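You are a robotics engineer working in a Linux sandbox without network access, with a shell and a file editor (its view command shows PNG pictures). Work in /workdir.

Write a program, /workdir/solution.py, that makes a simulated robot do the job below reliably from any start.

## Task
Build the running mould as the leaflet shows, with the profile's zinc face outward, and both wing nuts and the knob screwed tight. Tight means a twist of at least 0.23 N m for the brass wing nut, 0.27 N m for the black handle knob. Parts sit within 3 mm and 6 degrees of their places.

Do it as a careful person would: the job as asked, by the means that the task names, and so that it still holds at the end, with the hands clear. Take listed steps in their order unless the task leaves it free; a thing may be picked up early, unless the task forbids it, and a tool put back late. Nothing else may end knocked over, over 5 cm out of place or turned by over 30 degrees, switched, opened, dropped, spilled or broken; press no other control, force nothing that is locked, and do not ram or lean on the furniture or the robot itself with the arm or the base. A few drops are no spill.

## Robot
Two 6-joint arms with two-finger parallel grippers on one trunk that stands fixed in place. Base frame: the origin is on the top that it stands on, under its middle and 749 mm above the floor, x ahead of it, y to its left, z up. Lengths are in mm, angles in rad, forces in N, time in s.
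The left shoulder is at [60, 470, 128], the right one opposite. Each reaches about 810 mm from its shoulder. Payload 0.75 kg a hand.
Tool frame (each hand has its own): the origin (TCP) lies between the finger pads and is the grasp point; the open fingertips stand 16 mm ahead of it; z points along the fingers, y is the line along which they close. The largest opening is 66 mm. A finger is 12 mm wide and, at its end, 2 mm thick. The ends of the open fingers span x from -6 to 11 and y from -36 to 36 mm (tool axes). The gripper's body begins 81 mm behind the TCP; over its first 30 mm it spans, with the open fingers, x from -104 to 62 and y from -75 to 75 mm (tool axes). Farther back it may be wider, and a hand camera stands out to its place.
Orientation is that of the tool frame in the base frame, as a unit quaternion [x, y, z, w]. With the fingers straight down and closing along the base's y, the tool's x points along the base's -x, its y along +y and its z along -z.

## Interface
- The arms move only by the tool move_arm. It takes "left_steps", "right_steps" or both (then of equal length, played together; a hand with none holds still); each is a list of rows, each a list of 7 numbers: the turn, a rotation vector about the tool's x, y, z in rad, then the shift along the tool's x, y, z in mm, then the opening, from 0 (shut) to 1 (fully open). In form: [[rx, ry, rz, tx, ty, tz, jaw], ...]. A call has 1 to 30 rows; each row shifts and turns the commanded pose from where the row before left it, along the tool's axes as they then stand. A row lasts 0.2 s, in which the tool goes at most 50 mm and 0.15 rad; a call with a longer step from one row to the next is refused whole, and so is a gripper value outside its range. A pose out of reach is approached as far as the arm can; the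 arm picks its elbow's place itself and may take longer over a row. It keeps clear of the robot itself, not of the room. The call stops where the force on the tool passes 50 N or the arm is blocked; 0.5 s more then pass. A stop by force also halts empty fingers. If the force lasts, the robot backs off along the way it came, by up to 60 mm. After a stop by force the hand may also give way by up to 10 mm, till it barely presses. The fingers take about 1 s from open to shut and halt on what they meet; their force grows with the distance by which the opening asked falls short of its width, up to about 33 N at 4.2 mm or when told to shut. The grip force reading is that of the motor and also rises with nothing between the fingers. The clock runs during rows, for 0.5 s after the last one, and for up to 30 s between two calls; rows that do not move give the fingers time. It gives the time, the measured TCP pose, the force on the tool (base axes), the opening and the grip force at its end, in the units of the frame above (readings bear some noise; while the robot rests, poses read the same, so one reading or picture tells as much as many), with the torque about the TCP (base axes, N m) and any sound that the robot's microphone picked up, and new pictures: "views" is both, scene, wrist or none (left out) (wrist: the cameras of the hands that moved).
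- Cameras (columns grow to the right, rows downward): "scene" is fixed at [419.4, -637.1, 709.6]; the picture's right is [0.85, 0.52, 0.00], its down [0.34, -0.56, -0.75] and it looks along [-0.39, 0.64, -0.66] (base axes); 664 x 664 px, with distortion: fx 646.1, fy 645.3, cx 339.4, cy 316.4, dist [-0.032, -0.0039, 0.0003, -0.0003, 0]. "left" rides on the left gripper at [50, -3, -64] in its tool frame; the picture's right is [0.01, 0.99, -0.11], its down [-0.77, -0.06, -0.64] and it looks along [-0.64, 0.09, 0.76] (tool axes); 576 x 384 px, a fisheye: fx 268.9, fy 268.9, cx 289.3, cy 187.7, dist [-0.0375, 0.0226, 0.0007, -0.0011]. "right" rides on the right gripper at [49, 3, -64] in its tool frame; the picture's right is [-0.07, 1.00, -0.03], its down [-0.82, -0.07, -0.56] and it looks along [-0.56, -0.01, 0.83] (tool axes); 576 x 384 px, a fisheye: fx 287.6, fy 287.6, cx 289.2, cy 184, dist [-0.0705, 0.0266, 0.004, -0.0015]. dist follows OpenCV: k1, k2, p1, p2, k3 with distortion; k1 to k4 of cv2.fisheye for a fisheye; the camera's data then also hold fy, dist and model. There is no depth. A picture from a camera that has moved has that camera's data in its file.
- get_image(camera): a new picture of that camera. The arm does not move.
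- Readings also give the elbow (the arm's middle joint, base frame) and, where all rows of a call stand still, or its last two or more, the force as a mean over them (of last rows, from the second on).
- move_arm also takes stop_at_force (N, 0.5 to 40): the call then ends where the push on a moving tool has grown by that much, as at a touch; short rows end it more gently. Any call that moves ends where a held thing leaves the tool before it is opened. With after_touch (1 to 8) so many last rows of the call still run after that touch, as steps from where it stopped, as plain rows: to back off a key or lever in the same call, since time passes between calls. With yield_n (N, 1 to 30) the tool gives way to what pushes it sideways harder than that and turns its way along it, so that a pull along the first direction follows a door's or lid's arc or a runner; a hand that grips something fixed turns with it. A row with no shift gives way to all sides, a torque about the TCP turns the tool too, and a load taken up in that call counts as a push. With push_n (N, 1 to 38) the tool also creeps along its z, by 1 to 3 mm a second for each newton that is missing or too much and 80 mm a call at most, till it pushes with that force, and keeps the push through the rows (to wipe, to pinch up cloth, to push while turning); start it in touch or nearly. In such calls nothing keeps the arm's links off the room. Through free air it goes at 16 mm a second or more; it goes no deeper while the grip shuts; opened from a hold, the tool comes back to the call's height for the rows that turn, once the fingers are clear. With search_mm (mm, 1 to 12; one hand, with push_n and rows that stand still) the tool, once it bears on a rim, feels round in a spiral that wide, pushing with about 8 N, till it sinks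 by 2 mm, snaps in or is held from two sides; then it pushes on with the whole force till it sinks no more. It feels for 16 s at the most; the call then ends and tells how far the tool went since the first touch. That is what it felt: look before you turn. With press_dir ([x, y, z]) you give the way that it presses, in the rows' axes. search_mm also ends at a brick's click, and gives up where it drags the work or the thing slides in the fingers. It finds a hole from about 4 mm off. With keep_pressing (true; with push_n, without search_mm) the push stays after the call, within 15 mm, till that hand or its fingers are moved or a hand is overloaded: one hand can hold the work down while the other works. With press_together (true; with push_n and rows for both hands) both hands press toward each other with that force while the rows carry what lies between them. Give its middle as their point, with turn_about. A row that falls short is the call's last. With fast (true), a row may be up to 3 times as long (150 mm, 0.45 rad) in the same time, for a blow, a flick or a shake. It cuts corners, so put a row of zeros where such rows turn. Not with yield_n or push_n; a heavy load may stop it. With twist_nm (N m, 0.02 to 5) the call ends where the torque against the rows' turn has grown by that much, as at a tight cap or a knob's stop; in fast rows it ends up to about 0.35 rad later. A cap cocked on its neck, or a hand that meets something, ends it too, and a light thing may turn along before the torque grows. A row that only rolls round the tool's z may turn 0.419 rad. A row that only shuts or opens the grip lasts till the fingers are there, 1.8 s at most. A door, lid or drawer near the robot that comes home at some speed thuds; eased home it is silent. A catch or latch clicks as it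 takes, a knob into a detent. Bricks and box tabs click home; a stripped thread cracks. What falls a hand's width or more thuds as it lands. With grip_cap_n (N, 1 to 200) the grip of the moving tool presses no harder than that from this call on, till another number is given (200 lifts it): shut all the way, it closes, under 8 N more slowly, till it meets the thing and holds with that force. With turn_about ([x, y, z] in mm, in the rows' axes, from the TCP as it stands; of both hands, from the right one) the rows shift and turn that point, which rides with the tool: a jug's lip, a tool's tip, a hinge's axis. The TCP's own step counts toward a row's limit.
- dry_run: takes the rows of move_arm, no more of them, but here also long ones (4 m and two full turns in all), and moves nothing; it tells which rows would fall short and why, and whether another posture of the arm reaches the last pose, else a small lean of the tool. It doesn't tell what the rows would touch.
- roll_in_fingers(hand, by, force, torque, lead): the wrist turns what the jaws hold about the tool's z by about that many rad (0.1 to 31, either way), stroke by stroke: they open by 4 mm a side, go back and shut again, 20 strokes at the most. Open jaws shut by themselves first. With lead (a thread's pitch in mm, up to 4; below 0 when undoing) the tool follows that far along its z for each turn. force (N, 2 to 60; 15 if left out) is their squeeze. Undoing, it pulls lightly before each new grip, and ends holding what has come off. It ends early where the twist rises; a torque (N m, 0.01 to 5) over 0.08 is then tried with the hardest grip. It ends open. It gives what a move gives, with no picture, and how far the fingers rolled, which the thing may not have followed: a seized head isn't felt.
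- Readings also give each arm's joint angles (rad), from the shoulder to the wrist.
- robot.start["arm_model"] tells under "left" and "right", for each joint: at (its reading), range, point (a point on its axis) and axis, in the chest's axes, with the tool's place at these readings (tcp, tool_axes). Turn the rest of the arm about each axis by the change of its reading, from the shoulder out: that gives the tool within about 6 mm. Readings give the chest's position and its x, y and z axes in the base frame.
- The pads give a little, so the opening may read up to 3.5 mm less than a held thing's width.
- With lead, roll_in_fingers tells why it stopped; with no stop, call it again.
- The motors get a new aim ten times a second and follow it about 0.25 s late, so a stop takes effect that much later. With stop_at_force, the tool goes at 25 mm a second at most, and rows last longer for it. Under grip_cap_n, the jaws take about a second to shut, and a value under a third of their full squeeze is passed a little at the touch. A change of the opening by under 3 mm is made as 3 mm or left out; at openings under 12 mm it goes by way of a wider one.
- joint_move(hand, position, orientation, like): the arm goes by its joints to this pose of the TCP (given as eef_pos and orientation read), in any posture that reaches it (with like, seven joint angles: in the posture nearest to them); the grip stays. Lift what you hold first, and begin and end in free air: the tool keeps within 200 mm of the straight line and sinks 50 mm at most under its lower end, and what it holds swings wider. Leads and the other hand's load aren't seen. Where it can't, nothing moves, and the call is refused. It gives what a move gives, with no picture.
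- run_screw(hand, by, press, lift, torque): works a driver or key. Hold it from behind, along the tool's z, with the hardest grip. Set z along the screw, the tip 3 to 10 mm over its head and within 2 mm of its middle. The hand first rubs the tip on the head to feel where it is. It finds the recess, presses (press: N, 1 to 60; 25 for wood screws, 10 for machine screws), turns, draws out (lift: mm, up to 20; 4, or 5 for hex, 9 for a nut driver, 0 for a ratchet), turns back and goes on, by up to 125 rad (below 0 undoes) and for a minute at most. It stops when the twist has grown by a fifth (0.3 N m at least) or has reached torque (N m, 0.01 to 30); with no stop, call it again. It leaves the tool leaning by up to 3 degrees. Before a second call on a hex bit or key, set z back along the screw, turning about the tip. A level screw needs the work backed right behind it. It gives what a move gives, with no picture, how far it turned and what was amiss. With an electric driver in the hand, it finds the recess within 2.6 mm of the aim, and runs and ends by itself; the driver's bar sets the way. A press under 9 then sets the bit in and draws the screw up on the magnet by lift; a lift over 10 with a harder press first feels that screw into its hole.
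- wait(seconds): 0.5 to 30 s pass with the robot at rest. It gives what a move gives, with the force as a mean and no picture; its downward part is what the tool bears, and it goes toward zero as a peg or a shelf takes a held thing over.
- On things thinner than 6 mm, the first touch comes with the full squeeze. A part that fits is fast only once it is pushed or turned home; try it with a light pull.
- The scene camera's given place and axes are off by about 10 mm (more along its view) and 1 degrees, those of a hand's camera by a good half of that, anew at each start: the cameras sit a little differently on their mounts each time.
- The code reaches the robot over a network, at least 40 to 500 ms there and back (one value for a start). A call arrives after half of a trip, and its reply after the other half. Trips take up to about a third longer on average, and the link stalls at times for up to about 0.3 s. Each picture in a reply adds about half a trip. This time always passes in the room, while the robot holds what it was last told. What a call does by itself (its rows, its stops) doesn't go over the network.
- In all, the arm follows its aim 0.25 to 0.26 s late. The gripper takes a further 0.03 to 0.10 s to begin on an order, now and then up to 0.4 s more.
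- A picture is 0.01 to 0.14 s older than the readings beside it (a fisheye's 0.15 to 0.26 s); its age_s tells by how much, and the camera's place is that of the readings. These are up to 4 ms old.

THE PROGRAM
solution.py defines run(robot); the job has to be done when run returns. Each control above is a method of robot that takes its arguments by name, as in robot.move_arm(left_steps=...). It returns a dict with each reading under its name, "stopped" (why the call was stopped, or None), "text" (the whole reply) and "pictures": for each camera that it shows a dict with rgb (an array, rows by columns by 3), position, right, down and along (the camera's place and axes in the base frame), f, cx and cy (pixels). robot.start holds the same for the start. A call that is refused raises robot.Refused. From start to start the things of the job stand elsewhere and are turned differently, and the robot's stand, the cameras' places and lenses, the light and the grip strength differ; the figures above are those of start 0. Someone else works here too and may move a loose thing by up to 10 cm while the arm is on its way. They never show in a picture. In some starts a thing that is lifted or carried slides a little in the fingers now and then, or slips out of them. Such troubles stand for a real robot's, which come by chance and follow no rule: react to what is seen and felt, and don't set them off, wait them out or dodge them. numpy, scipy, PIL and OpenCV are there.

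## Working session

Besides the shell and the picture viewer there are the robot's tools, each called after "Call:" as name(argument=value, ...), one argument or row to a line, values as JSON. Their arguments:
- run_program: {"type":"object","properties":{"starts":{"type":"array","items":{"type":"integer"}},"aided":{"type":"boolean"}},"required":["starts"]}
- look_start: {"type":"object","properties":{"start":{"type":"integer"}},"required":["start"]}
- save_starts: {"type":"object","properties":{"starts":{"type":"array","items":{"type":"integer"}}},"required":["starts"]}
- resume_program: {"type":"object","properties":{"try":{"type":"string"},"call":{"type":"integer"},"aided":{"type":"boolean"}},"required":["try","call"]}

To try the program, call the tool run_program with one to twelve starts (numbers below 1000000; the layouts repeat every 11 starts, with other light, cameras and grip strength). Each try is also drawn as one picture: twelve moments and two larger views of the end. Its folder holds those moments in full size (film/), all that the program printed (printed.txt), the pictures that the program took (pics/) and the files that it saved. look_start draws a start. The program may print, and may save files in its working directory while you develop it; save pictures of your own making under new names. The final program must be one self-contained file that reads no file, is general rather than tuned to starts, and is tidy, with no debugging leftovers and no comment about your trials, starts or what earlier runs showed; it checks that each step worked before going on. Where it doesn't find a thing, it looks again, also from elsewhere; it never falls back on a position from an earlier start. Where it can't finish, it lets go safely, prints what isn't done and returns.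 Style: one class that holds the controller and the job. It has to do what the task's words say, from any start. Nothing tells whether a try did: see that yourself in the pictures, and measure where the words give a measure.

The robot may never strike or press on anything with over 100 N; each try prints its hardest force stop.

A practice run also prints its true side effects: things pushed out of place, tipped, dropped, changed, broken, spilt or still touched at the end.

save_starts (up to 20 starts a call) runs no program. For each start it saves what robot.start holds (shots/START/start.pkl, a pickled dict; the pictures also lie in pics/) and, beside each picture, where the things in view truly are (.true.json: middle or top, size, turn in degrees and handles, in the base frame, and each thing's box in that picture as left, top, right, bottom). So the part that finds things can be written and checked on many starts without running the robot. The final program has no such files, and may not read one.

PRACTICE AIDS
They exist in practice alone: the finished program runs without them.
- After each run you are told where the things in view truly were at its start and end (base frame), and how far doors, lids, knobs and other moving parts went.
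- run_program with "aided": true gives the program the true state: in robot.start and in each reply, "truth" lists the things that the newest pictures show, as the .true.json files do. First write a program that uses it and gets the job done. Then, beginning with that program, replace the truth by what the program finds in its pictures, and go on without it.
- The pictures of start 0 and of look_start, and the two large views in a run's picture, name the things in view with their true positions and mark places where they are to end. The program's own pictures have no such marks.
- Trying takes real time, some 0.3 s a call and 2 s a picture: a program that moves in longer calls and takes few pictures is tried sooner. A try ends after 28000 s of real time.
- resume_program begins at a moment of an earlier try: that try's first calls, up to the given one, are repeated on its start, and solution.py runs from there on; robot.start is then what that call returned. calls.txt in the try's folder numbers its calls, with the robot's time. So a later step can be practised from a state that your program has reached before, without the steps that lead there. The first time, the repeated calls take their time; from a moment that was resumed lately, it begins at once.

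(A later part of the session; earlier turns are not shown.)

```bash
cd /workdir && cat src/05_job.py src/10_motion.py src/11_sight.py
```

```text
# ---------------------------------------------------------------- the job

HALF_TURNS, ANY_TURN = np.arange(2) * np.pi, np.arange(12) * np.pi / 6
AWAY = at(z=-1000)
TILTS = np.radians([0, 10, -10, 20, -20, 30, -30])


def kind(rim, least, foot=0, guesses=(0,), width=0, mass=0, holds=(), spins=HALF_TURNS, slants=(0,), alike=(0,),
         beyond=0, hover=38, keys=((0, 0, 0),), fork=0):
    """How a kind of part is found and held.

    rim: the height of the edges that it is sought by; least: the support that shows it to be there;
    foot: the height at which it stands; guesses: the turns that its rim doesn't tell apart;
    holds: where it is pinched, with the hand at one of the spins or a slant off it, and the fingertips so far beyond;
    hover: how high over its hold the hand takes aim; alike: the turns that leave it as it was;
    keys: the points that have to meet their places in the mould; fork: the play of the jaws that spin it."""
    return Record(**locals())


KINDS = {
    "brace": kind(BRACE, 0.55, width=26, mass=0.04, holds=[(x, 0, 1.5) for x in (0, 20, -20, 40, -40, 62, -62)],
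                  alike=HALF_TURNS, keys=[(-HOLES, 0, 0), (HOLES, 0, 0)]),
    "slipper": kind(TOP, 0.45, guesses=HALF_TURNS, width=40, mass=0.4, holds=[(0, 0, 34)], hover=50,
                    spins=HALF_TURNS + np.pi / 2),
    "stock": kind(TOP, 0.45, guesses=HALF_TURNS, width=18, mass=0.15, holds=[(x, 0, 52) for x in (90, 78, 102)],
                  keys=[(0, 0, 0), (0, 0, LAP)]),
    "block": kind(24, 0.45),
    "pin": kind(73.7, 0.5, foot=4, width=17.7, mass=0.01, holds=[(0, 0, 60)], spins=ANY_TURN, alike=ANY_TURN),
    "plate": kind(80, 0.35, foot=4, width=5, mass=0.06, holds=[(-7, 0, 50)], hover=50, keys=[(-82, 0, 0), (82, 0, 0)]),
    "knob": kind(42, 0.45, width=38, mass=0.04, holds=[(0, 0, 42)], spins=ANY_TURN, alike=ANY_TURN,
                 beyond=13, fork=-5.5),
    "nut": kind(9, 0.3, guesses=ANY_TURN[:6], width=16, mass=0.02, holds=[(0, 0, 1)], slants=(0, 0.5, -0.5),
                alike=ANY_TURN, fork=2.5),
}
KIT = ("brace", "brace", "slipper", "stock", "block", "pin", "plate", "knob", "nut", "nut")
BRACE_BACK = kind(BRACE, 0.55, width=54, holds=[(x, 0, BRACE) for x in (0, 25, -25, 48, -48, 68, -68)],
                  spins=HALF_TURNS + np.pi / 2)
SLIPPER_ENDS = kind(TOP, 0.45, width=40, holds=[(0, y, 66) for y in (100, -100, 40, -40)], spins=HALF_TURNS + np.pi / 2)
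STOCK_STUD = kind(TOP, 0.45, width=6, holds=[(STUD_X, 0, TOP + 2 * BRACE + 3)])


def new_part(name, scale, pose=at()):
    return Record(name=name, kind=KINDS[name], solid=resized(SHAPES[name], scale), pose=pose)


def place(parts, poses):
    for part, pose in zip(parts, poses):
        part.pose = pose


def price(plan):
    return plan.cost if plan else np.inf


def cheapest(plans):
    return min(plans, key=price, default=None)


def brace_seat(side, z):
    return at(STUD_X / 2, side * STUD_Y / 2, z, np.arctan2(-side * STUD_Y, STUD_X))


def stage(name, kind, seat, hosts, entries, aside=0.0, release=0.0, twist=0.0):
    """One of the leaflet's steps after the slipper.

    seat: the part's pose in the mould; hosts: what carries its two ends (0 the slipper, 1 the stock); entries: the
    heights over the seat at which it enters something; aside: how far toward a chamfer it is aimed; release: the
    height from which it slides home by itself; twist: how tight it is screwed, in N m."""
    return Record(**locals())


STEPS = [stage("stock", "stock", at(), (0, 0), (TOP, TOP - LAP)),
         stage("pin", "pin", at(z=TOP - 58), (1, 1), (58,)),
         stage("profile plate", "plate", at(119.7, -12, 4), (1, 1), (81,), aside=-1, release=33),
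         stage("low brace", "brace", brace_seat(-1, TOP), (0, 1), (36, 23)),
         stage("high brace", "brace", brace_seat(1, TOP + BRACE), (0, 1), (24,)),
         stage("low wing nut", "nut", at(0, -STUD_Y, TOP + BRACE), (0, 0), (11,), twist=0.23),
         stage("high wing nut", "nut", at(0, STUD_Y, TOP + 2 * BRACE), (0, 0), (11,), twist=0.23),
         stage("knob", "knob", at(STUD_X, 0, TOP + 2 * BRACE), (1, 1), (12,), twist=0.27)]
class MouldBuilder:
    """The controller of both arms, and the job."""

    def __init__(self, robot):
        self.robot, self.reply = robot, robot.start
        self.arms = [self.new_arm("left", 1), self.new_arm("right", -1)]
        self.fixtures = [Record(solid=ARM_BASE, pose=arm.shoulder) for arm in self.arms]
        self.parts, self.mould, self.site, self.held_off, self.errand = [], [], [], {}, None
        self.bench, self.bench_edges, self.scale = 0.0, None, 1.0

    def new_arm(self, name, side):
        shoulder = at(60, 470 * side, 128)
        arm = Record(name=name, shoulder=shoulder, base=shoulder, mirror=np.array([-side, 1, 1, -side, 1, -side]),
                     errors=np.zeros((4, 6)), lead=SLACK / 4, opening=OPEN, held=None, grip=None, load=0.0, mishaps=[])
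        arm.aim = self.reading(arm)
        arm.q = self.joints(arm)
        arm.lens, arm.field = self.reply["pictures"][name], None
        arm.bracket = arm.mount = inv(arm.aim) @ camera_pose(arm.lens)
        return arm

    # ------------------------------------------------------------ readings

    def other(self, arm):
        return self.arms[arm is self.arms[0]]

    def nearest(self, point):
        return min(self.arms, key=lambda arm: norm(arm.base[:3, 3] - point))

    def reading(self, arm):
        turn = Rotation.from_quat(self.reply[arm.name + "_orientation"]).as_matrix()
        return rigid(turn, self.reply[arm.name + "_eef_pos"])

    def joints(self, arm):
        return true_joints(arm.errors, inverse(inv(arm.shoulder) @ self.reading(arm)), arm.load)

    def tool(self, arm):
        return arm.base @ forward(self.joints(arm))

    def gap(self, arm):
        return self.reply[arm.name + "_finger_gap"]

    def push(self, arm):
        return self.reply[arm.name + "_ft_force"][2]

    def twist(self, arm):
        return -self.reading(arm)[:3, 2] @ self.reply[arm.name + "_ft_torque"]

    # ------------------------------------------------------------ planning

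    def posture(self, arm, tool):
        """Joint angles that bring the tool to a pose, or None."""
        q = inverse(inv(arm.base) @ tool)
        return q if self.allowed(arm, q) else None

    def allowed(self, arm, q):
        within = all(np.all((LOW < angles) & (angles < HIGH)) for angles in (q, q - arm.errors[0]))
        return within and (rot(1, q[1]) @ UPPER_ARM)[0] + FOREARM * np.sin(q[1] + q[2]) > 95

    def balls(self, arm, q, gap=None):
        balls = arm_balls(q, max(self.gap(arm), arm.opening) if gap is None else gap)
        balls[:, :3] = carry(arm.base, balls[:, :3])
        return balls

    def room(self, balls, skip=(), others=MAST_BALLS):
        """Least distance of the balls from other balls and from all things but those to skip."""
        room = min(60, apart(balls, others))
        for thing in self.fixtures + self.parts:
            local = (balls[:, :3] - thing.pose[:3, 3]) @ thing.pose[:3, :3]
            near = balls[np.maximum(thing.solid.low - local, local - thing.solid.high).max(1) - balls[:, 3] < room]
            if len(near) and not among(thing, skip):
                room = min(room, (distance_to(thing, near[:, :3]) - near[:, 3]).min())
        return room

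    def clearance(self, arm, q):
        """Least distance of an arm and its load from everything else."""
        balls, other = self.balls(arm, q), self.other(arm)
        balls, upper_arm = balls[:-4], balls[-4:]
        if arm.held:
            balls = np.vstack([cloud(arm.held.solid, arm.base @ forward(q) @ arm.grip), balls])
        others = np.vstack([MAST_BALLS, self.balls(other, other.q) + (0, 0, 0, 15)])
        return min(apart(balls[:-6], upper_arm), (balls[:, 2] - balls[:, 3]).min() - self.bench,
                   self.room(balls, [arm.held], others))

    def route(self, arm, goal):
        """Postures that lead to the goal with room to spare, or None."""
        ends = [(q, self.clearance(arm, q) - 1) for q in (arm.q, goal)]

        def free(a, b):
            shares = np.linspace(0, 1, 3 + int(stride(b - a) / 15))
            for q in a + (b - a) * RANDOM.permutation(shares)[:, None]:
                if self.clearance(arm, q) < min(MARGIN, *(room + 0.08 * stride(q - end) for end, room in ends)):
                    return False
            return True

        if free(arm.q, goal):
            return [goal]
        trees = [[[arm.q]], [[goal]]]
        for attempt in range(900):
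            own, others = trees[attempt % 2], trees[1 - attempt % 2]
            way = own[RANDOM.integers(len(own)) * (attempt > 160)]
            raised = inverse(at(z=RANDOM.uniform(20, min(60 + 2 * attempt, 300)) / len(way)**2) @ forward(way[-1]))
            way = way + [raised + RANDOM.normal(size=6) * min(0.004 * attempt, 0.4) * (1, 1, 1, 1, 1, 2)]
            if self.allowed(arm, way[-1]) and free(*way[-2:]):
                for partner in others[:1] + sorted(others[1:], key=lambda other: stride(other[-1] - way[-1]))[:5]:
                    if free(way[-1], partner[-1]):
                        return (partner + way[::-1] if attempt % 2 else way + partner[::-1])[1:]
                own.append(way)
        return None

    # ------------------------------------------------------------ motion

    def command(self, arm, q):
        """The pose to ask for, so that the joints come to rest at q."""
        return arm.shoulder @ forward(q - arm.errors[0] - (arm.errors[1] + SAG) * weight_torque(q, arm.load))

    def rows(self, arm, aims):
        steps = [differ(inv(a) @ b, np.eye(4)) for a, b in zip([arm.aim] + aims, aims)]
        return [[*step[3:].tolist(), *step[:3].tolist(), arm.opening / OPEN] for step in steps]

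    def send(self, arm, rows, **options):
        self.reply = self.robot.move_arm(**{arm.name + "_steps": rows}, **options)
        return self.reply["stopped"]

    def hindered(self, arm):
        """Whether the last call was stopped, other than by the empty fingers coming free of a part."""
        stopped = self.reply["stopped"]
        return bool(stopped and (arm.held or "left the tool" not in stopped))

    def play(self, arm, postures, **options):
        """Runs one row for each posture; returns whether the arm got through."""
        while postures:
            aims = [self.command(arm, q) for q in postures[:30]]
            last = len(aims) - 1
            if self.send(arm, self.rows(arm, aims), **options):
                last = np.argmin([stride(q - arm.lead - self.joints(arm)) for q in postures[:30]])
            arm.q, arm.aim, postures = postures[last], aims[last], postures[last + 1:]
            if self.hindered(arm):
                return False
        return True

    def roll(self, arm, goal, pace, **options):
        """Turns the last joint to an angle; returns whether it got there."""
        for attempt in range(3):
            angle = float(goal - arm.q[5])
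            count = min(30, int(abs(angle) / pace) + 1)
            stopped = self.send(arm, [[0, 0, angle / count, 0, 0, 0, arm.opening / OPEN]] * count, **options)
            if stopped:
                angle = self.joints(arm)[5] - arm.q[5]
            arm.q, arm.aim = arm.q + angle * ROLL, arm.aim @ at(yaw=angle)
            if not stopped or self.hindered(arm):
                break
        return not stopped

    def sweep(self, arm, a, b):
        """Rows from one posture to another that begin and end gently."""
        tools = [forward(q) for q in np.linspace(a, b, 9)]
        steps = np.array([differ(one, two) for one, two in zip(tools, tools[1:])])
        shift, turn = norm(steps[:, :3], axis=1).max(), norm(steps[:, 3:], axis=1).max()
        count = 8 * max(shift / (22 if arm.held else 34), turn / 0.135)
        pace = np.r_[0.3, 0.7, np.ones(max(0, int(count) - 1)), 0.7, 0.3]
        return list(a + (b - a) * (pace.cumsum() / pace.sum())[:, None])

    def glide(self, arm, postures):
        rows = []
        for a, b in zip([arm.q] + postures, postures):
            rows += self.sweep(arm, a, b) + [b] if stride(b - a) > 0 else [b]
        if not self.play(arm, rows):
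            raise RuntimeError(f"the {arm.name} arm was stopped on its way")
        self.hop(arm, arm.q)

    def travel(self, arm, goal):
        route = self.route(arm, goal)
        if route is None:
            raise RuntimeError(f"the {arm.name} arm finds no free way")
        self.glide(arm, route)

    def hop(self, arm, q):
        """A short move by the joints, which also rids the commanded pose of the errors that rows have added up."""
        aim = self.command(arm, q)
        try:
            self.reply = self.robot.joint_move(hand=arm.name, position=aim[:3, 3].tolist(),
                                               orientation=Rotation.from_matrix(aim[:3, :3]).as_quat().tolist(),
                                               like=self.reply[arm.name + "_joint angles"])
            arm.q, arm.aim = q, aim
        except self.robot.Refused:
            self.play(arm, self.sweep(arm, arm.q, q))
        if self.hindered(arm):
            raise RuntimeError(f"the {arm.name} arm was stopped")

    def park(self, arm):
        if stride(arm.q - PARKED * arm.mirror) > 0:
            self.travel(arm, PARKED * arm.mirror)

    def stand_back(self):
        for arm in sorted(self.arms, key=lambda arm: -self.tool(arm)[2, 3]):
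            if not arm.held:
                self.park(arm)

    # ------------------------------------------------------------ sight

    def imagine(self, arm, q):
        """The view from a posture, without its picture."""
        other = self.other(arm)
        balls = np.vstack([MAST_BALLS, self.balls(arm, q)[-10:], self.balls(other, self.joints(other))[-19:]])
        return Record(arm=arm, lens=arm.lens, mask=arm.field, slope=None, gap=self.gap(arm),
                      T=arm.base @ forward(q) @ arm.mount, doubt=np.repeat([0.5, 0.0015], 3), balls=balls,
                      screens=self.fixtures + fingers(self.tool(other), self.gap(other)))

    def look(self, arm):
        self.reply = self.robot.wait(seconds=0.5)
        arm.lens = self.robot.get_image(camera=arm.name)["pictures"][arm.name]
        view = self.imagine(arm, true_joints(arm.errors, joint_readings(arm, arm.lens), arm.load))
        prepare(view)
        return view

    def vantages(self, arm, target, distance, rise, count):
        """Free postures from which a hand's camera faces a target, within these distances and elevations."""
        arm.field = open_field(arm.lens, arm.mount, self.gap(arm))
        found = []
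        for attempt in range(4000):
            along = rot(2, RANDOM.uniform(0, 2 * np.pi)) @ rot(1, RANDOM.uniform(*rise))[:, 0]
            right = unit(np.cross(along, UP))
            turn = np.column_stack([right, np.cross(along, right), along]) @ rot(2, RANDOM.uniform(0, 2 * np.pi))
            eye = target - along * (RANDOM.uniform(*distance) + attempt / 40)
            q = self.posture(arm, rigid(turn @ rot(0, -0.25), eye) @ inv(arm.mount))
            if q is not None and q[2] > 0.6 and abs(q[3]) < 1.7 and self.clearance(arm, q) > MARGIN + 8:
                found.append(q)
                if len(found) == count:
                    break
        return found

    def visit(self, arm, postures):
        """Goes to the first of the postures to which there is a way."""
        for q in postures[:4]:
            route = self.route(arm, q)
            if route:
                self.glide(arm, route)
                return True
        return False

    def resting(self, parts, shift=2.0, turn=0.015, give=1.0):
        """Parts that stand on the bench together, as a body to fit."""
        base = parts[0]
        foot = self.bench + self.scale * base.kind.foot
        level = at(*base.pose[:2, 3], foot, yaw_of(base.pose)) @ inv(base.pose)
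        place(parts, [level @ part.pose for part in parts])
        lean = 0.02 if base.kind.foot else 0.0015 * give
        turn *= 12 if base.name == "nut" else 1
        return Record(parts=parts, pivot=at(*middle(base)[:2], foot, yaw_of(base.pose)), step=np.zeros(6),
                      spread=np.array([shift, shift, 0.5 * give, lean, lean, turn]), loose=np.array([1, 1, 0, 0, 0, 1]))

    def gripped(self, arm, swing=0.05, sunk=0.0):
        """The part in a hand, as a body to fit: it may slide and swing between the pads."""
        arm.held.pose = at(z=-sunk) @ self.tool(arm) @ arm.grip
        spread = np.array([2, 0.5, 2, 0.015, swing, 0.15 if arm.held.name == "nut" else 0.015])
        return Record(parts=[arm.held], pivot=self.tool(arm) @ PADS, step=np.zeros(6), spread=spread,
                      loose=np.array([0.5, 0, 0.5, 0, 1, 0]))

    def follow(self, views, body):
        """Fits a body near where it is believed to be; returns how well the pictures bear that out."""
        start, results = [part.pose for part in body.parts], []
        for smears in ((), (3, 1.5, 1)):
            place(body.parts, start)
            hunt(views, body, self.parts, smears)
            fit(views, [body], self.parts)
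            results.append((support(views, body.parts, self.parts), [part.pose for part in body.parts], body.step))
        merit, poses, body.step = max(results, key=first)
        place(body.parts, poses)
        return merit

    def track(self, views, body):
        """Follows a body, seeking ever more widely till it is well borne out; returns whether it was found."""
        start, spread, least = [part.pose for part in body.parts], body.spread, body.parts[0].kind.least
        results = [(0.75 * least, start, np.zeros(6))]
        for width in (1, 3, 3, 7, 7):
            body.spread = spread * width**body.loose
            merit = self.follow(views, body) - 0.02 * (width - 1)
            results.append((merit, [part.pose for part in body.parts], body.step))
            place(body.parts, start)
            if merit > 1.4 * least:
                break
        _, poses, body.step = max(results, key=first)
        place(body.parts, poses)
        return poses is not start

    def guesses(self, parts, views, low, high):
        """Lists of poses at which the first of these parts may stand, the likeliest first."""
        part = parts[0]
        foot = self.bench + self.scale * part.kind.foot
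        if part.name == "plate":
            block = self.named("block")[0]
            yield [block.pose @ at(x * self.scale, 0, 0, turn) for x in (-15, 15) for turn in HALF_TURNS]
            return
        rivals = self.fixtures + [other for other in self.parts if not among(other, parts) and not other.kind.foot
                                  and not (part.kind.foot and other.name == "block")]
        for poses in sightings(views, part.solid, self.scale * part.kind.rim, foot, low, high, part.kind.guesses):
            centre = middle(Record(solid=part.solid, pose=poses[0]))
            if norm(centre[:2]) > 45 and all(distance_to(thing, centre[None]) > 4 for thing in rivals):
                yield poses

    def find(self, parts, views, low=(-230, -460), high=(410, 460)):
        """Seeks parts that stand together in a rectangle of the bench; returns whether they are there."""
        best, least = (-1, [part.pose for part in parts]), parts[0].kind.least
        for poses in islice(self.guesses(parts, views, low, high), 6):
            near = sorted(views, key=lambda view: norm(view.T[:2, 3] - poses[0][:2, 3]))[:12]
            for pose in poses:
                place(parts, [pose @ inv(parts[0].pose) @ part.pose for part in parts])
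                best = max(best, (self.follow(near, self.resting(parts)), [part.pose for part in parts]), key=first)
            if best[0] > 1.4 * least:
                break
        place(parts, best[1])
        return best[0] > least

    def gauge(self, views):
        """Finds the size of the parts, roughly, by a brace."""
        brace, trials = new_part("brace", 1), []
        for (pose,) in list(islice(self.guesses([brace], views, (-230, -460), (410, 460)), 2)):
            for scale in np.arange(0.88, 1.13, 0.02):
                brace = new_part("brace", scale, pose)
                body = self.resting([brace])
                body.spread[0] = 8
                hunt(views, body, [])
                trials.append((support(views, [brace], []), scale))
        self.scale = max(trials, default=(0, 1.0))[1]

    def overlook(self, target, distance=(260, 320), rise=(1.05, 1.5)):
        """Views of a place from several sides, taken by the nearest free hand."""
        arm = min(self.arms, key=lambda arm: (arm.held is not None, norm(arm.base[:3, 3] - target)))
        if not self.other(arm).held:
            self.park(self.other(arm))
        views = []

        def novelty(q):
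            eye = arm.base @ forward(q) @ arm.mount
            return min((norm((eye - view.T)[:3, 3]) for view in views), default=0)

        for _ in range(4):
            if self.visit(arm, sorted(self.vantages(arm, target, distance, rise, 12), key=novelty, reverse=True)):
                views.append(self.look(arm))
        return views

    def close_up(self, part):
        return self.overlook(middle(part), (130, 200), (0.5, 1.1))

    def relocate(self, parts):
        """Looks for parts that may have been moved together: where they were, round that place, all over the bench."""
        centre = middle(parts[0])[:2]
        views = self.overlook(np.r_[centre, 30])
        if not (self.follow(views, self.resting(parts)) > 1.2 * parts[0].kind.least
                or self.find(parts, views, centre - 270, centre + 270) or self.find(parts, self.survey())):
            raise RuntimeError(f"the {parts[0].name} is nowhere to be seen")

    def survey(self):
        views = []
        for arm in [arm for arm in self.arms if not arm.held]:
            self.stand_back()
            for q in SURVEY * arm.mirror:
                if self.clearance(arm, q) > 10 and self.visit(arm, [q]):
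                    views.append(self.look(arm))
                    views[-1].bracket = inv(self.reading(arm)) @ camera_pose(arm.lens)
        self.stand_back()
        return views

    def calibrate(self, views):
        """Finds the arms' errors, the bench and the leaflet; returns whether the bench's grain sufficed."""
        for arm in self.arms:
            seats = [differ(view.bracket, arm.bracket) for view in views if view.arm is arm]
            arm.bracket = nudge(arm.bracket, np.median(seats, 0))
        self.bench, marks = adjust(self.arms, views)
        if len(marks) < 500:
            return False
        self.bench_edges = ConvexHull(marks).equations
        for arm in self.arms:
            arm.q = self.joints(arm)
        for view in views:
            prepare(view)
            view.doubt = np.repeat([0.1, 0.0003], 3)
        self.fixtures[2:] = [Record(solid=LEAFLET, pose=leaflet_foot(views, self.bench) @ LEAFLET_LEAN)]
        return True

    def take_stock(self, views):
        """Finds all parts and their size."""
        self.parts = []
        self.gauge(views)
        for name in KIT:
            part = new_part(name, self.scale)
            if not self.find([part], views):
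                self.relocate([part])
            self.parts.append(part)
        large = [part for part in self.parts if part.name in ("brace", "slipper", "stock")]
        self.scale *= fit(views, [self.resting([part]) for part in large], self.parts, resize=True)[1]
        for part in self.parts:
            part.solid = resized(SHAPES[part.name], self.scale)
        fit(views, [self.resting([part]) for part in self.parts], self.parts)

    def named(self, name):
        return [part for part in self.parts if part.name == name and not among(part, self.mould)]
```

```bash
cd /workdir && cat src/13_hand.py
```

```text
    # ------------------------------------------------------------ fine motion

    def line(self, arm, shift, pace):
        """Postures that lead straight on from where the tool is, each as far ahead as the joints' friction asks."""
        start, lead = self.tool(arm), -np.sign(shift[2]) * PITCH * arm.lead
        return [inverse(inv(arm.base) @ at(*point) @ start) + lead
                for point in np.linspace(0, shift, 2 + int(norm(shift) / pace))[1:]]

    def rise(self, arm, lift):
        self.play(arm, self.line(arm, lift * UP, 6))

    def withdraw(self, arm):
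        """Raises a hand till it and its load are clear of what they were between."""
        ends = ((lift, self.posture(arm, at(z=lift) @ self.tool(arm))) for lift in range(45, 120, 15))
        self.rise(arm, next((lift for lift, q in ends if q is not None and self.clearance(arm, q) > 3), 45))

    def jaws(self, arm, opening):
        arm.opening = min(opening, OPEN)
        self.play(arm, [arm.q] * 4)

    def settle(self, arm, tool, keys, tolerance):
        """Comes down to a pose afresh until, for all the joints' friction, key points of the tool are in place."""
        goal = inverse(inv(arm.base) @ tool)
        back = inverse(inv(arm.base) @ at(z=12) @ tool) - SLACK
        lead = arm.lead
        for attempt in range(10):
            self.hop(arm, back + lead)
            self.hop(arm, goal + lead)
            miss = goal - self.joints(arm)
            off = carry(self.tool(arm), keys) - carry(tool, keys)
            self.note("settle", off[:, :2].ravel(), differ(self.tool(arm), tool)[2:] * (1, 1e3, 1e3, 1e3), self.push(arm))
            if max(norm(off[:, :2], axis=1).max(), norm(miss) / 0.03) < tolerance * (1 + attempt / 8):
                arm.lead = lead
                return
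            if self.push(arm) > 20:
                break
            lead = (lead + miss * max(0.4, 0.8 - attempt / 5)).clip(-0.04, 0.04)
        raise RuntimeError(f"the {arm.name} hand doesn't get to its place")

    def lower(self, arm, height, force):
        """Lowers the tool step by step to a height, or till it pushes with this force; returns how far short it is."""
        top, idle = self.tool(arm)[2, 3], max(self.push(arm), 3 - 10 * arm.load)
        way, sunk, easy = self.line(arm, (min(height - top, 0) - 15) * UP, 0.5), 0, arm.q
        while (short := self.tool(arm)[2, 3] - height) > 0.7:
            sunk += int(np.clip(2 * short, 3, 10))
            if sunk >= len(way):
                break
            self.hop(arm, way[sunk - 1])
            self.note("lower", self.tool(arm)[:3, 3] - (0, 0, height), np.array(self.reply[arm.name + "_ft_force"]))
            if self.push(arm) < idle + 3:
                easy = arm.q
            elif self.push(arm) > idle + force:
                self.hop(arm, easy)
                break
        return self.tool(arm)[2, 3] - height

    def approach(self, arm, tool):
        """Travels to a little way over a pose."""
        for lift in (25, 15, 5):
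            q = self.posture(arm, at(z=lift) @ tool)
            if q is not None and q[2] > 0.55:
                return self.travel(arm, q)
        raise RuntimeError(f"the {arm.name} arm can't reach its work")

    # ------------------------------------------------------------ handling

    def own_view(self, arm):
        """A view whose camera is taken as exact, so that things are placed as this hand will meet them."""
        view = self.look(arm)
        view.doubt = view.doubt / 100
        return view

    def sight(self, arm, parts):
        if not self.track([self.own_view(arm)], self.resting(parts, give=2)):
            raise RuntimeError(f"the {parts[-1].name} isn't where it should be")

    def company(self, part):
        """A part, after those on which it stands."""
        spots = carry(part.pose, part.solid.spots)
        for hosts in (self.mould, self.named("block") if part.kind.foot else []):
            if any(distance_to(host, spots).min() < 3 for host in hosts):
                return hosts + [part] * (not among(part, hosts))
        return [part]

    def depth(self, part):
        """How far under a part's rim the fingertips hold it."""
        return self.scale * (part.kind.rim - part.kind.holds[0][2]) + part.kind.beyond

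    def straddle(self, plan, parts, play=2 * SIDE_GAP):
        """Lowers the open fingers round a part that stands with these parts."""
        arm, part = plan.arm, plan.part
        clear = at(z=min(part.kind.hover, part.solid.high[2] - carry(plan.grasp, (0, 0, TIPS))[2] + 8))
        arm.opening = OPEN
        self.approach(arm, clear @ part.pose @ plan.grasp)
        for tolerance in (1.5, 0.6):
            self.sight(arm, parts)
            self.settle(arm, clear @ part.pose @ plan.grasp, [(0, 0, TIPS)], tolerance)
        self.jaws(arm, self.scale * part.kind.width + play)
        if self.lower(arm, (part.pose @ plan.grasp)[2, 3], 6) > 4:
            raise RuntimeError(f"the fingers don't get round the {part.name}")

    def shut_on(self, arm, part):
        self.jaws(arm, 0)
        self.note("grip", self.gap(arm), self.scale * part.kind.width, self.reply[arm.name + "_grip_force"])
        if not -5 < self.gap(arm) - self.scale * part.kind.width < 2:
            raise RuntimeError(f"the fingers don't hold the {part.name}")

    def take(self, plan):
        """Picks a part up. One that slides down in the fingers is set back and taken deeper."""
        arm, part, parts = plan.arm, plan.part, self.company(plan.part)
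        self.errand = plan
        self.park(self.other(arm))
        self.straddle(plan, parts)
        plan.home = part.pose
        for attempt in range(4):
            self.shut_on(arm, part)
            slid = differ(inv(self.tool(arm)) @ part.pose @ plan.grasp, at()) * (1, 0, 1, 0, 1, 0)
            arm.held, arm.grip, arm.load = part, nudge(at(), slid) @ inv(plan.grasp), part.kind.mass * self.scale**3
            self.withdraw(arm)
            self.check_grip(arm)
            sunk = (self.tool(arm) - part.pose @ plan.grasp)[2, 3]
            self.note("sunk", float(sunk))
            if sunk < 7:
                return
            self.lower(arm, (plan.home @ plan.grasp)[2, 3] + sunk - 4, 5)
            part.pose = at(z=max(0, (self.tool(arm) - plan.home @ plan.grasp)[2, 3] - sunk)) @ plan.home
            self.jaws(arm, self.scale * part.kind.width + 1.5 * SIDE_GAP)
            arm.held, arm.load = None, 0.0
            self.lower(arm, (part.pose @ plan.grasp)[2, 3], 6)
        raise RuntimeError(f"the {part.name} keeps sliding in the fingers")

    def holding(self, arm):
        """Whether a part is still in the hand; it is taken to be where the hand is."""
        if arm.held:
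            arm.held.pose = self.tool(arm) @ arm.grip
            if self.gap(arm) < 0.35 * arm.held.kind.width:
                arm.held, arm.load = None, 0.0
        return arm.held is not None

    def check_grip(self, arm):
        """Finds how the part lies in the fingers. The other hand helps with the plate, which its own sees edge on."""
        part, views = arm.held, []
        if part.name == "plate" and self.holding(arm) and self.post_watcher(arm):
            views.append(self.look(self.other(arm)))
            self.park(self.other(arm))
        views.append(self.own_view(arm))
        if not self.holding(arm):
            raise RuntimeError(f"the {part.name} has slipped out of the fingers")
        trials = [(self.follow(views, self.gripped(arm, 0.02, sunk)) - 0.12 * (sunk > 0), part.pose)
                  for sunk in np.arange(0, self.depth(part), 5)]
        arm.grip = inv(self.tool(arm)) @ max(trials, key=first)[1]
        self.track(views, self.gripped(arm, 0.02))
        arm.grip = inv(self.tool(arm)) @ part.pose

    def let_go(self, arm):
        self.holding(arm)
        self.jaws(arm, self.gap(arm) + 2 * SIDE_GAP + 3)
        arm.held, arm.load = None, 0.0
        self.withdraw(arm)
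        self.jaws(arm, OPEN)

    def put_down(self, arm, spot):
        part = arm.held
        self.approach(arm, at(z=12) @ spot @ inv(arm.grip))
        self.check_grip(arm)
        tool = spot @ inv(arm.grip)
        self.settle(arm, at(z=12 + 4 * part.kind.foot) @ tool, [(0, 0, TIPS)], 1.0)
        self.lower(arm, tool[2, 3] - 4, 6)
        self.let_go(arm)
        self.sight(arm, [part])

    def drag(self, plan):
        """Slides a part along the bench with the fingertips on its back."""
        arm, part = plan.arm, plan.part
        self.errand = plan
        self.park(self.other(arm))
        self.straddle(plan, [part], OPEN)
        way = self.line(arm, (plan.seat - part.pose)[:3, 3] * (1, 1, 0), 5)
        self.play(arm, [arm.q] * (30 - len(way)) + way, push_n=7, press_dir=(-self.tool(arm)[2, :3]).tolist())
        self.note("dragged", self.tool(arm)[:3, 3], np.array(self.reply[arm.name + "_ft_force"]))
        part.pose = self.tool(arm) @ inv(plan.grasp)
        self.hop(arm, self.joints(arm))
        self.let_go(arm)
        self.sight(arm, [part])

    def post_watcher(self, arm):
        """Brings the other hand to where its camera best shows how the held part stands to the mould."""
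        arm.held.pose = self.tool(arm) @ arm.grip
        watcher, poses = self.other(arm), [part.pose for part in self.parts]
        if watcher.opening < OPEN:
            self.jaws(watcher, OPEN)
        points = carry(arm.held.pose, self.scale * np.array(arm.held.kind.keys))
        keys = Record(points=points.repeat(3, 0), rates=np.tile(np.diag([1, 1, 0.5]), (len(points), 1)))
        arm.field = open_field(arm.lens, arm.mount, self.gap(arm))

        def uncertainty(q):
            held, mould = self.gripped(arm), self.resting(self.mould, give=2)
            views = [self.imagine(arm, self.joints(arm)), self.imagine(watcher, q)]
            covariance = fit(views, [held, mould], self.parts, (2,))[0]
            place(self.parts, poses)
            rates = np.hstack([body_rates(keys, held.pivot), -body_rates(keys, mould.pivot)])
            return np.trace(rates @ covariance @ rates.T)

        postures = self.vantages(watcher, points.mean(0), (110, 200), (0.2, 0.9), 24)
        return self.visit(watcher, sorted(postures, key=uncertainty))

    def members(self):
        """The mould's parts, each as a body to fit about its seat."""
        return list(map(mounted, self.mould, [self.mould[0].pose] + [self.seat(step) for step in STEPS]))

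    def measure(self, views, body):
        """Finds the mould, and a part in the hand or newly on the mould; returns whether the views show both."""
        bodies = [body, self.resting(self.mould, give=2)]
        if not all(self.track(views, body) for body in bodies):
            return False
        fit(views, bodies, self.parts, (3, 2))
        fit(views, bodies[:1] + self.members(), self.parts, (2, 2))
        return True

    def turn_to(self, step, pose):
        """Of the turns that leave a step's part as it was, the one that brings its seat nearest to a pose."""
        return min(KINDS[step.kind].alike, key=lambda turn: abs(wrap(yaw_of(self.seat(step)) + turn - yaw_of(pose))))

    def offsets(self, step, part):
        """How far a part's key points are from their places in the mould."""
        keys = self.scale * np.array(part.kind.keys)
        return carry(inv(self.seat(step)) @ part.pose @ at(yaw=-self.turn_to(step, part.pose)), keys) - keys

    def insert(self, step, plan):
        """Lowers the held part onto its seat, and looks at each entry whether it has gone in."""
        arm, part, entries = plan.arm, plan.part, self.scale * np.array(step.entries)
        keys, aim = self.scale * np.array(part.kind.keys), np.array([0, step.aside])
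        turn = self.turn_to(step, plan.seat)

        def tool(lift):
            return self.seat(step) @ at(*aim, lift, turn) @ inv(arm.grip)

        def offsets():
            views = [self.own_view(arm), self.look(self.other(arm))]
            if not (self.holding(arm) and self.measure(views, self.gripped(arm))):
                raise RuntimeError(f"the {step.name} doesn't show over the mould")
            arm.grip = inv(self.tool(arm)) @ part.pose
            self.note("off", self.offsets(step, part), differ(part.pose, self.seat(step) @ at(yaw=turn))[3:] * 1e3)
            return self.offsets(step, part)

        def sinks(lift, under):
            self.lower(arm, tool(lift)[2, 3], 8)
            return offsets()[:, 2].max() < under

        self.approach(arm, tool(entries[0] + 8))
        self.settle(arm, tool(entries[0] + 12), carry(arm.grip, keys), 1.5)
        for attempt in range(6):
            if attempt % 2 == 0:
                self.post_watcher(arm)
            for _ in range(5):
                if norm(offsets()[:, :2] - aim, axis=1).max() < 0.6:
                    break
                self.settle(arm, tool(entries[0] + 6), carry(arm.grip, keys), 0.45)
            entered = all(sinks(entry - 8, entry - 2.5) for entry in entries)
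            if entered and (step.twist or sinks(step.release or -2, step.release + 8)):
                return
            off = self.offsets(step, part)
            aim = aim - 0.3 * (off[:, :2].mean(0) - (0, step.aside)).clip(-1.5, 1.5)
            self.rise(arm, entries[0] + 12 - off[:, 2].min())
        raise RuntimeError(f"the {step.name} doesn't go in")

    def drop_to_rest(self, step, part, views):
        """Finds a part between where it was let go and its seat; returns whether the views show it."""
        seat = self.seat(step) @ at(yaw=self.turn_to(step, part.pose))
        trials, off = [], differ(part.pose, seat)
        for share in np.linspace(0, 1, 2 + int(abs(off[2]) / 8)):
            part.pose = nudge(seat, share * off)
            trials.append((self.follow(views, mounted(part, part.pose, 2)) - 0.1 * share, part.pose))
        part.pose = max(trials, key=first)[1]
        return self.measure(views, mounted(part, part.pose, 2))

    def in_place(self, step, part, loose=True):
        """Whether a part is on its seat or, if it is yet to be screwed down, on its stud."""
        off, height = self.offsets(step, part), self.scale * step.entries[0] - 1 if loose and step.twist else 2.7
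        return norm(off[:, :2], axis=1).max() < 6 and abs(off[:, 2]).max() < height

    def confirm(self, arm, step, part, loose=True):
        """Whether a part that a hand has just left sits right, seen from where the hands are or from all round."""
        def sits(views):
            return self.drop_to_rest(step, part, views) and self.in_place(step, part, loose)

        return sits([self.own_view(arm), self.look(self.other(arm))]) or sits(self.close_up(part))

    def press(self, plan):
        """Pushes a part that has stuck on its way down with the shut fingertips."""
        arm, tool = plan.arm, at(z=self.depth(plan.part) + 12) @ plan.part.pose @ plan.grasp
        self.park(self.other(arm))
        self.approach(arm, tool)
        self.jaws(arm, 0)
        self.settle(arm, tool, [(0, 0, TIPS)], 1.0)
        self.lower(arm, tool[2, 3] - 50, 14)
        self.let_go(arm)

    # ------------------------------------------------------------ screwing

    def tighten(self, arm, end, idle, twist):
        """Turns on with the hardest grip, a little at a time; returns whether the part bore well over this twist."""
        self.jaws(arm, 0)
        borne = [0, 0]
        while arm.q[5] < end and min(borne[-2:]) < 1.8 * twist and borne[-1] < 3 * twist:
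            self.roll(arm, arm.q[5] + (0.012 if len(borne) < 6 else 0.03), 0.05)
            borne.append(self.twist(arm) - idle)
        self.note("tight", self.gap(arm), float(idle), np.array(borne) * 10, self.tool(self.other(arm))[:3, 3])
        return np.mean(borne[-2:]) > 1.6 * twist

    def run_down(self, arm, part, start, twist):
        """Turns a part stroke by stroke, each from the same posture, till it is tight; returns whether it is."""
        self.jaws(arm, OPEN - 10)
        self.roll(arm, arm.q[5] + 0.1, 0.05)
        idle, stops = [self.twist(arm)], 0
        while len(idle) < 30 and stops < 4:
            self.jaws(arm, self.scale * part.kind.width + part.kind.fork)
            if self.roll(arm, start[5] + STROKE, 0.12, twist_nm=0.2):
                self.note("stroke", self.tool(arm)[:3, 3] - (arm.base @ forward(start))[:3, 3], self.gap(arm), self.twist(arm), np.array(self.reply[arm.name + "_ft_force"]), self.tool(self.other(arm))[:3, 3], self.reply["t"])
                idle.append(self.twist(arm))
            elif self.tighten(arm, start[5] + STROKE + 0.2, np.median(idle), twist):
                return True
            else:
                stops += 1
            self.jaws(arm, OPEN - 10)
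            self.roll(arm, start[5], 0.39)
            arm.q = arm.q + 0.5 * (start - self.joints(arm)) * (1 - ROLL)
        return False

    def engage(self, step, part):
        """Has one hand hold the mould and sets the other round a part; returns that arm and its strokes' start."""
        plan = self.plan_screwing(step, part)
        if plan is None:
            raise RuntimeError(f"the hands have no room to screw the {step.name}")
        arm, start = plan.arm, self.seat(step) @ plan.start
        self.note("screwing", arm.name, plan.cost, carry(inv(self.mould[0].pose), (plan.hold.part.pose @ plan.hold.grasp)[:3, 3]), np.degrees(np.arccos(-plan.hold.grasp[2, 2])))
        ahead = (yaw_of(start) - yaw_of(part.pose)) % np.pi * (part.name == "nut")
        fork = Record(arm=arm, part=part, grasp=inv(part.pose) @ start @ at(yaw=ahead))
        self.park(arm)
        self.straddle(plan.hold, self.mould + [part])
        self.shut_on(plan.hold.arm, plan.hold.part)
        self.straddle(fork, self.mould + [part])
        self.hop(arm, self.joints(arm))
        return arm, inverse(inv(arm.base) @ self.seat(step) @ plan.start)

    def disengage(self, arm, step, part, lag):
        """Takes both hands off the mould; the turned part trails its hand by the lag."""
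        part.pose = at(*self.seat(step)[:3, 3], yaw_of(self.tool(arm)) + lag)
        self.jaws(arm, OPEN - 20)
        self.let_go(arm)
        self.let_go(self.other(arm))

    def screw(self, step, part):
        arm, start = self.engage(step, part)
        tight = self.run_down(arm, part, start, step.twist)
        self.disengage(arm, step, part, 0.5)
        part.pose = at(z=6) @ part.pose
        if not (self.confirm(arm, step, part, loose=False) and tight):
            raise RuntimeError(f"the {step.name} isn't screwed tight")

    def ease(self, step, part):
        """Undoes a tight part by about half a turn."""
        arm, start = self.engage(step, part)
        for angle in (arm.q[5], start[5] + STROKE):
            self.jaws(arm, OPEN - 10)
            self.roll(arm, angle, 0.39)
            self.jaws(arm, 0)
            self.roll(arm, start[5], 0.12, twist_nm=1)
        self.disengage(arm, step, part, -0.5)

    def skew(self, nut):
        """How far the low brace's outer hole stands to the side of where a square mould has it."""
        slipper, stock, _, _, brace, _ = self.mould
        views = self.overlook(middle(stock), (200, 260))
        if not self.track(views, self.resting(self.mould + [nut], give=2)):
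            raise RuntimeError("the mould isn't where it should be")
        fit(views, self.members(), self.parts)
        fit(views, self.members(), self.parts, (2, 2))
        self.note("skew", carry(inv(slipper.pose) @ brace.pose, self.scale * np.array(brace.kind.keys))[:, :2], carry(inv(slipper.pose) @ stock.pose, (165 * self.scale, 0, 0)))
        return max(carry(inv(slipper.pose) @ brace.pose, self.scale * np.array(brace.kind.keys)), key=first)[1]

    def square_up(self, nut):
        """Swings the stock square to the slipper, by shutting the jaws on its stud just past where that belongs."""
        slipper, stock = self.mould[:2]
        for attempt in range(3):
            skew = self.skew(nut)
            if abs(skew) < 0.8 or not (plan := self.plan_slide(stock, STOCK_STUD, [stock.pose])):
                return
            plan.grasp = inv(stock.pose) @ slipper.pose @ at(y=-1.5 * np.sign(skew)) @ plan.grasp
            self.park(self.other(plan.arm))
            self.straddle(plan, self.mould + [nut], SIDE_GAP)
            self.jaws(plan.arm, 0)
            self.note("stud", self.gap(plan.arm), carry(inv(slipper.pose), self.tool(plan.arm)[:3, 3]))
            self.let_go(plan.arm)

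    def lock_square(self, step, nut):
        """Screws the first nut tight, which fixes the stock's angle; it is eased again while that is out of square."""
        for attempt in range(4):
            self.square_up(nut)
            self.screw(step, nut)
            if attempt == 3 or abs(self.skew(nut)) < 1.4 + 0.15 * attempt:
                return
            self.ease(step, nut)
```

```bash
cd /workdir && cat src/14_build.py src/99_run.py; cat dev/r1.py; cat dev.sh build.sh lg.sh sh.sh; cat dev/sub.py
```

```text
    # ------------------------------------------------------------ the build

    def set_up(self):
        for arm in self.arms:
            self.hop(arm, arm.q)
        views = self.survey()
        if not self.calibrate(views):
            raise RuntimeError("the bench's grain doesn't show")
        self.take_stock(views)

    def shift(self, plan):
        """Moves a part to another place on the bench."""
        if plan is None:
            raise RuntimeError("no hand can move a part that has to be moved")
        self.take(plan)
        self.put_down(plan.arm, plan.seat)

    def lay_slipper(self):
        site, slipper = self.choose_site(), self.named("slipper")[0]
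        for part in filter(self.in_the_way, self.parts):
            self.shift(self.plan_aside(part))
        if site is not slipper.pose:
            self.shift(self.plan(slipper, [site]))
        self.mould = [slipper]
        self.stake_out(slipper.pose)

    def fetch(self, step):
        """Picks up a part for a step, if need be after moving it to where a hand can take it to its seat."""
        parts = self.named(step.kind)
        for attempt in range(3):
            if plan := cheapest(self.plan_step(step, part) for part in parts):
                return self.take(plan)
            if plan := cheapest(self.plan_drag(part, step) for part in parts if part.name == "brace"):
                self.drag(plan)
            else:
                self.shift(cheapest(self.plan_aside(part, step) for part in parts))
        raise RuntimeError(f"the {step.name} is out of reach")

    def set_on(self, step):
        """Brings a part to a step's seat and leaves it there."""
        if not any(arm.held for arm in self.arms):
            self.fetch(step)
        plan = self.errand
        self.insert(step, plan)
        self.let_go(plan.arm)
        if self.confirm(plan.arm, step, plan.part):
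            return plan.part
        if not step.twist and abs(self.offsets(step, plan.part)[:, :2]).max() < 4:
            self.press(plan)
        raise RuntimeError(f"the {step.name} didn't sit right")

    def mount(self, step):
        there = [part for part in self.named(step.kind) if self.in_place(step, part)]
        part = there[0] if there else self.set_on(step)
        if step.twist and self.mould[-1].name == "brace":
            self.lock_square(step, part)
        elif step.twist:
            self.screw(step, part)
        self.mould.append(part)

    def advance(self):
        """Does the next piece of the job."""
        if len(self.parts) < len(KIT):
            self.set_up()
        elif not self.mould:
            self.lay_slipper()
        else:
            self.mount(STEPS[len(self.mould) - 1])
        self.errand = None

    # ------------------------------------------------------------ mishaps

    def free_hands(self):
        for arm in self.arms:
            arm.mishaps.append(self.tool(arm))
            held = self.holding(arm)
            self.hop(arm, self.joints(arm))
            if held:
                self.withdraw(arm)
            elif arm.opening < OPEN or self.clearance(arm, arm.q) < MARGIN:
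                self.let_go(arm)
        self.stand_back()

    def put_back(self):
        if self.errand and self.errand.arm.held:
            self.put_down(self.errand.arm, self.errand.home)

    def lay_down(self):
        for arm in filter(self.holding, self.arms):
            self.lower(arm, self.bench + TIPS, 8)
            self.let_go(arm)

    def retrieve(self, part):
        """Looks where the mould is, and where a part has got to that is in no hand."""
        parts = self.company(part)
        if among(parts[0], self.mould):
            self.relocate(parts)
            if self.drop_to_rest(STEPS[len(self.mould) - 1], part, self.close_up(part)):
                return
        elif self.mould:
            self.relocate(self.mould)
        for name in ("block", "pin", "plate") if part.kind.foot else ():
            for thing in self.named(name):
                self.relocate([thing])
        if not part.kind.foot:
            self.relocate([part])

    def recover(self):
        """Gets from a mishap to where the present piece of the job can be begun again."""
        self.free_hands()
        plan = self.errand
        if plan and plan.arm.held and plan.home[2, 3] < self.bench + 2.5 and not plan.part.kind.foot:
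            self.put_back()
        if plan and plan.arm.held:
            self.relocate(self.mould)
            self.check_grip(plan.arm)
        elif plan:
            self.retrieve(plan.part)
            self.mould = self.mould if len(self.mould) > 1 else []

    def build(self):
        """Does the job piece by piece, and lets go safely if one keeps failing."""
        faults, mishaps = (RuntimeError, ValueError, self.robot.Refused), 0
        while len(self.mould) <= len(STEPS) and mishaps < 8:
            try:
                if mishaps:
                    self.recover()
                self.advance()
                mishaps = 0
            except faults as fault:
                print(f"Mishap: {fault}.")
                self.note("MISHAP", fault)
                mishaps += 1
        for action in [self.free_hands, self.put_back, self.lay_down] * bool(mishaps) + [self.stand_back] * 2:
            with suppress(*faults):
                action()
        undone = (["slipper"] + [step.name for step in STEPS])[len(self.mould):]
        print(f"Not done: {', '.join(undone)}." if undone else "The running mould is built and screwed tight.")


def run(robot):
    MouldBuilder(robot).build()
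def run(robot):
    m=MouldBuilder(Spy(robot))
    try: m.build()
    except Exception:
        import traceback;t=traceback.format_exc();print(t.splitlines()[-1]);open('err.txt','a').write(t)
        ckpt(m,'failed')
    import resource;m.note('rss',resource.getrusage(0).ru_maxrss//1024)
#!/bin/sh
# dev.sh body.py : sources + hooks + a dev run()
cd /workdir && cat src/*.py dev/dbg.py dev/log.py "$1" > solution.py && python3 -c "import ast;ast.parse(open('solution.py').read())"
#!/bin/sh
cd /workdir && cat src/*.py | grep -v '^ *self\.note(' > solution.py && python3 -c "import ast;ast.parse(open('solution.py').read())" && ! grep -n 'note(' solution.py
#!/bin/sh
grep -vE "${2:-settle}" /workdir/runs/$1/log.txt | cut -c1-200 | sed -E 's/(settle \[[^]]*\] \[[^]]*\]).*\]/\1/;'
#!/bin/sh
awk -v a=$2 -v b=$3 '{n=($1=="!"||$1=="?"||$1=="refused")?$2:$1; if(n+0>=a&&n+0<=b)print}' /workdir/runs/$1/log.txt | grep -vE "${4:-settle}" | cut -c1-190
def sub(path,*pairs):
    path='/workdir/src/'+path+'.py' if '/' not in path else path
    s=open(path).read()
    for a,b in zip(pairs[::2],pairs[1::2]):
        assert s.count(a)==1,(s.count(a),a)
        s=s.replace(a,b)
    open(path,'w').write(s)
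def cut(path,a,b,new):
    s=open('/workdir/src/'+path+'.py').read();i=s.index(a);j=s.index(b) if b else len(s);open('/workdir/src/'+path+'.py','w').write(s[:i]+new+s[j:])
```

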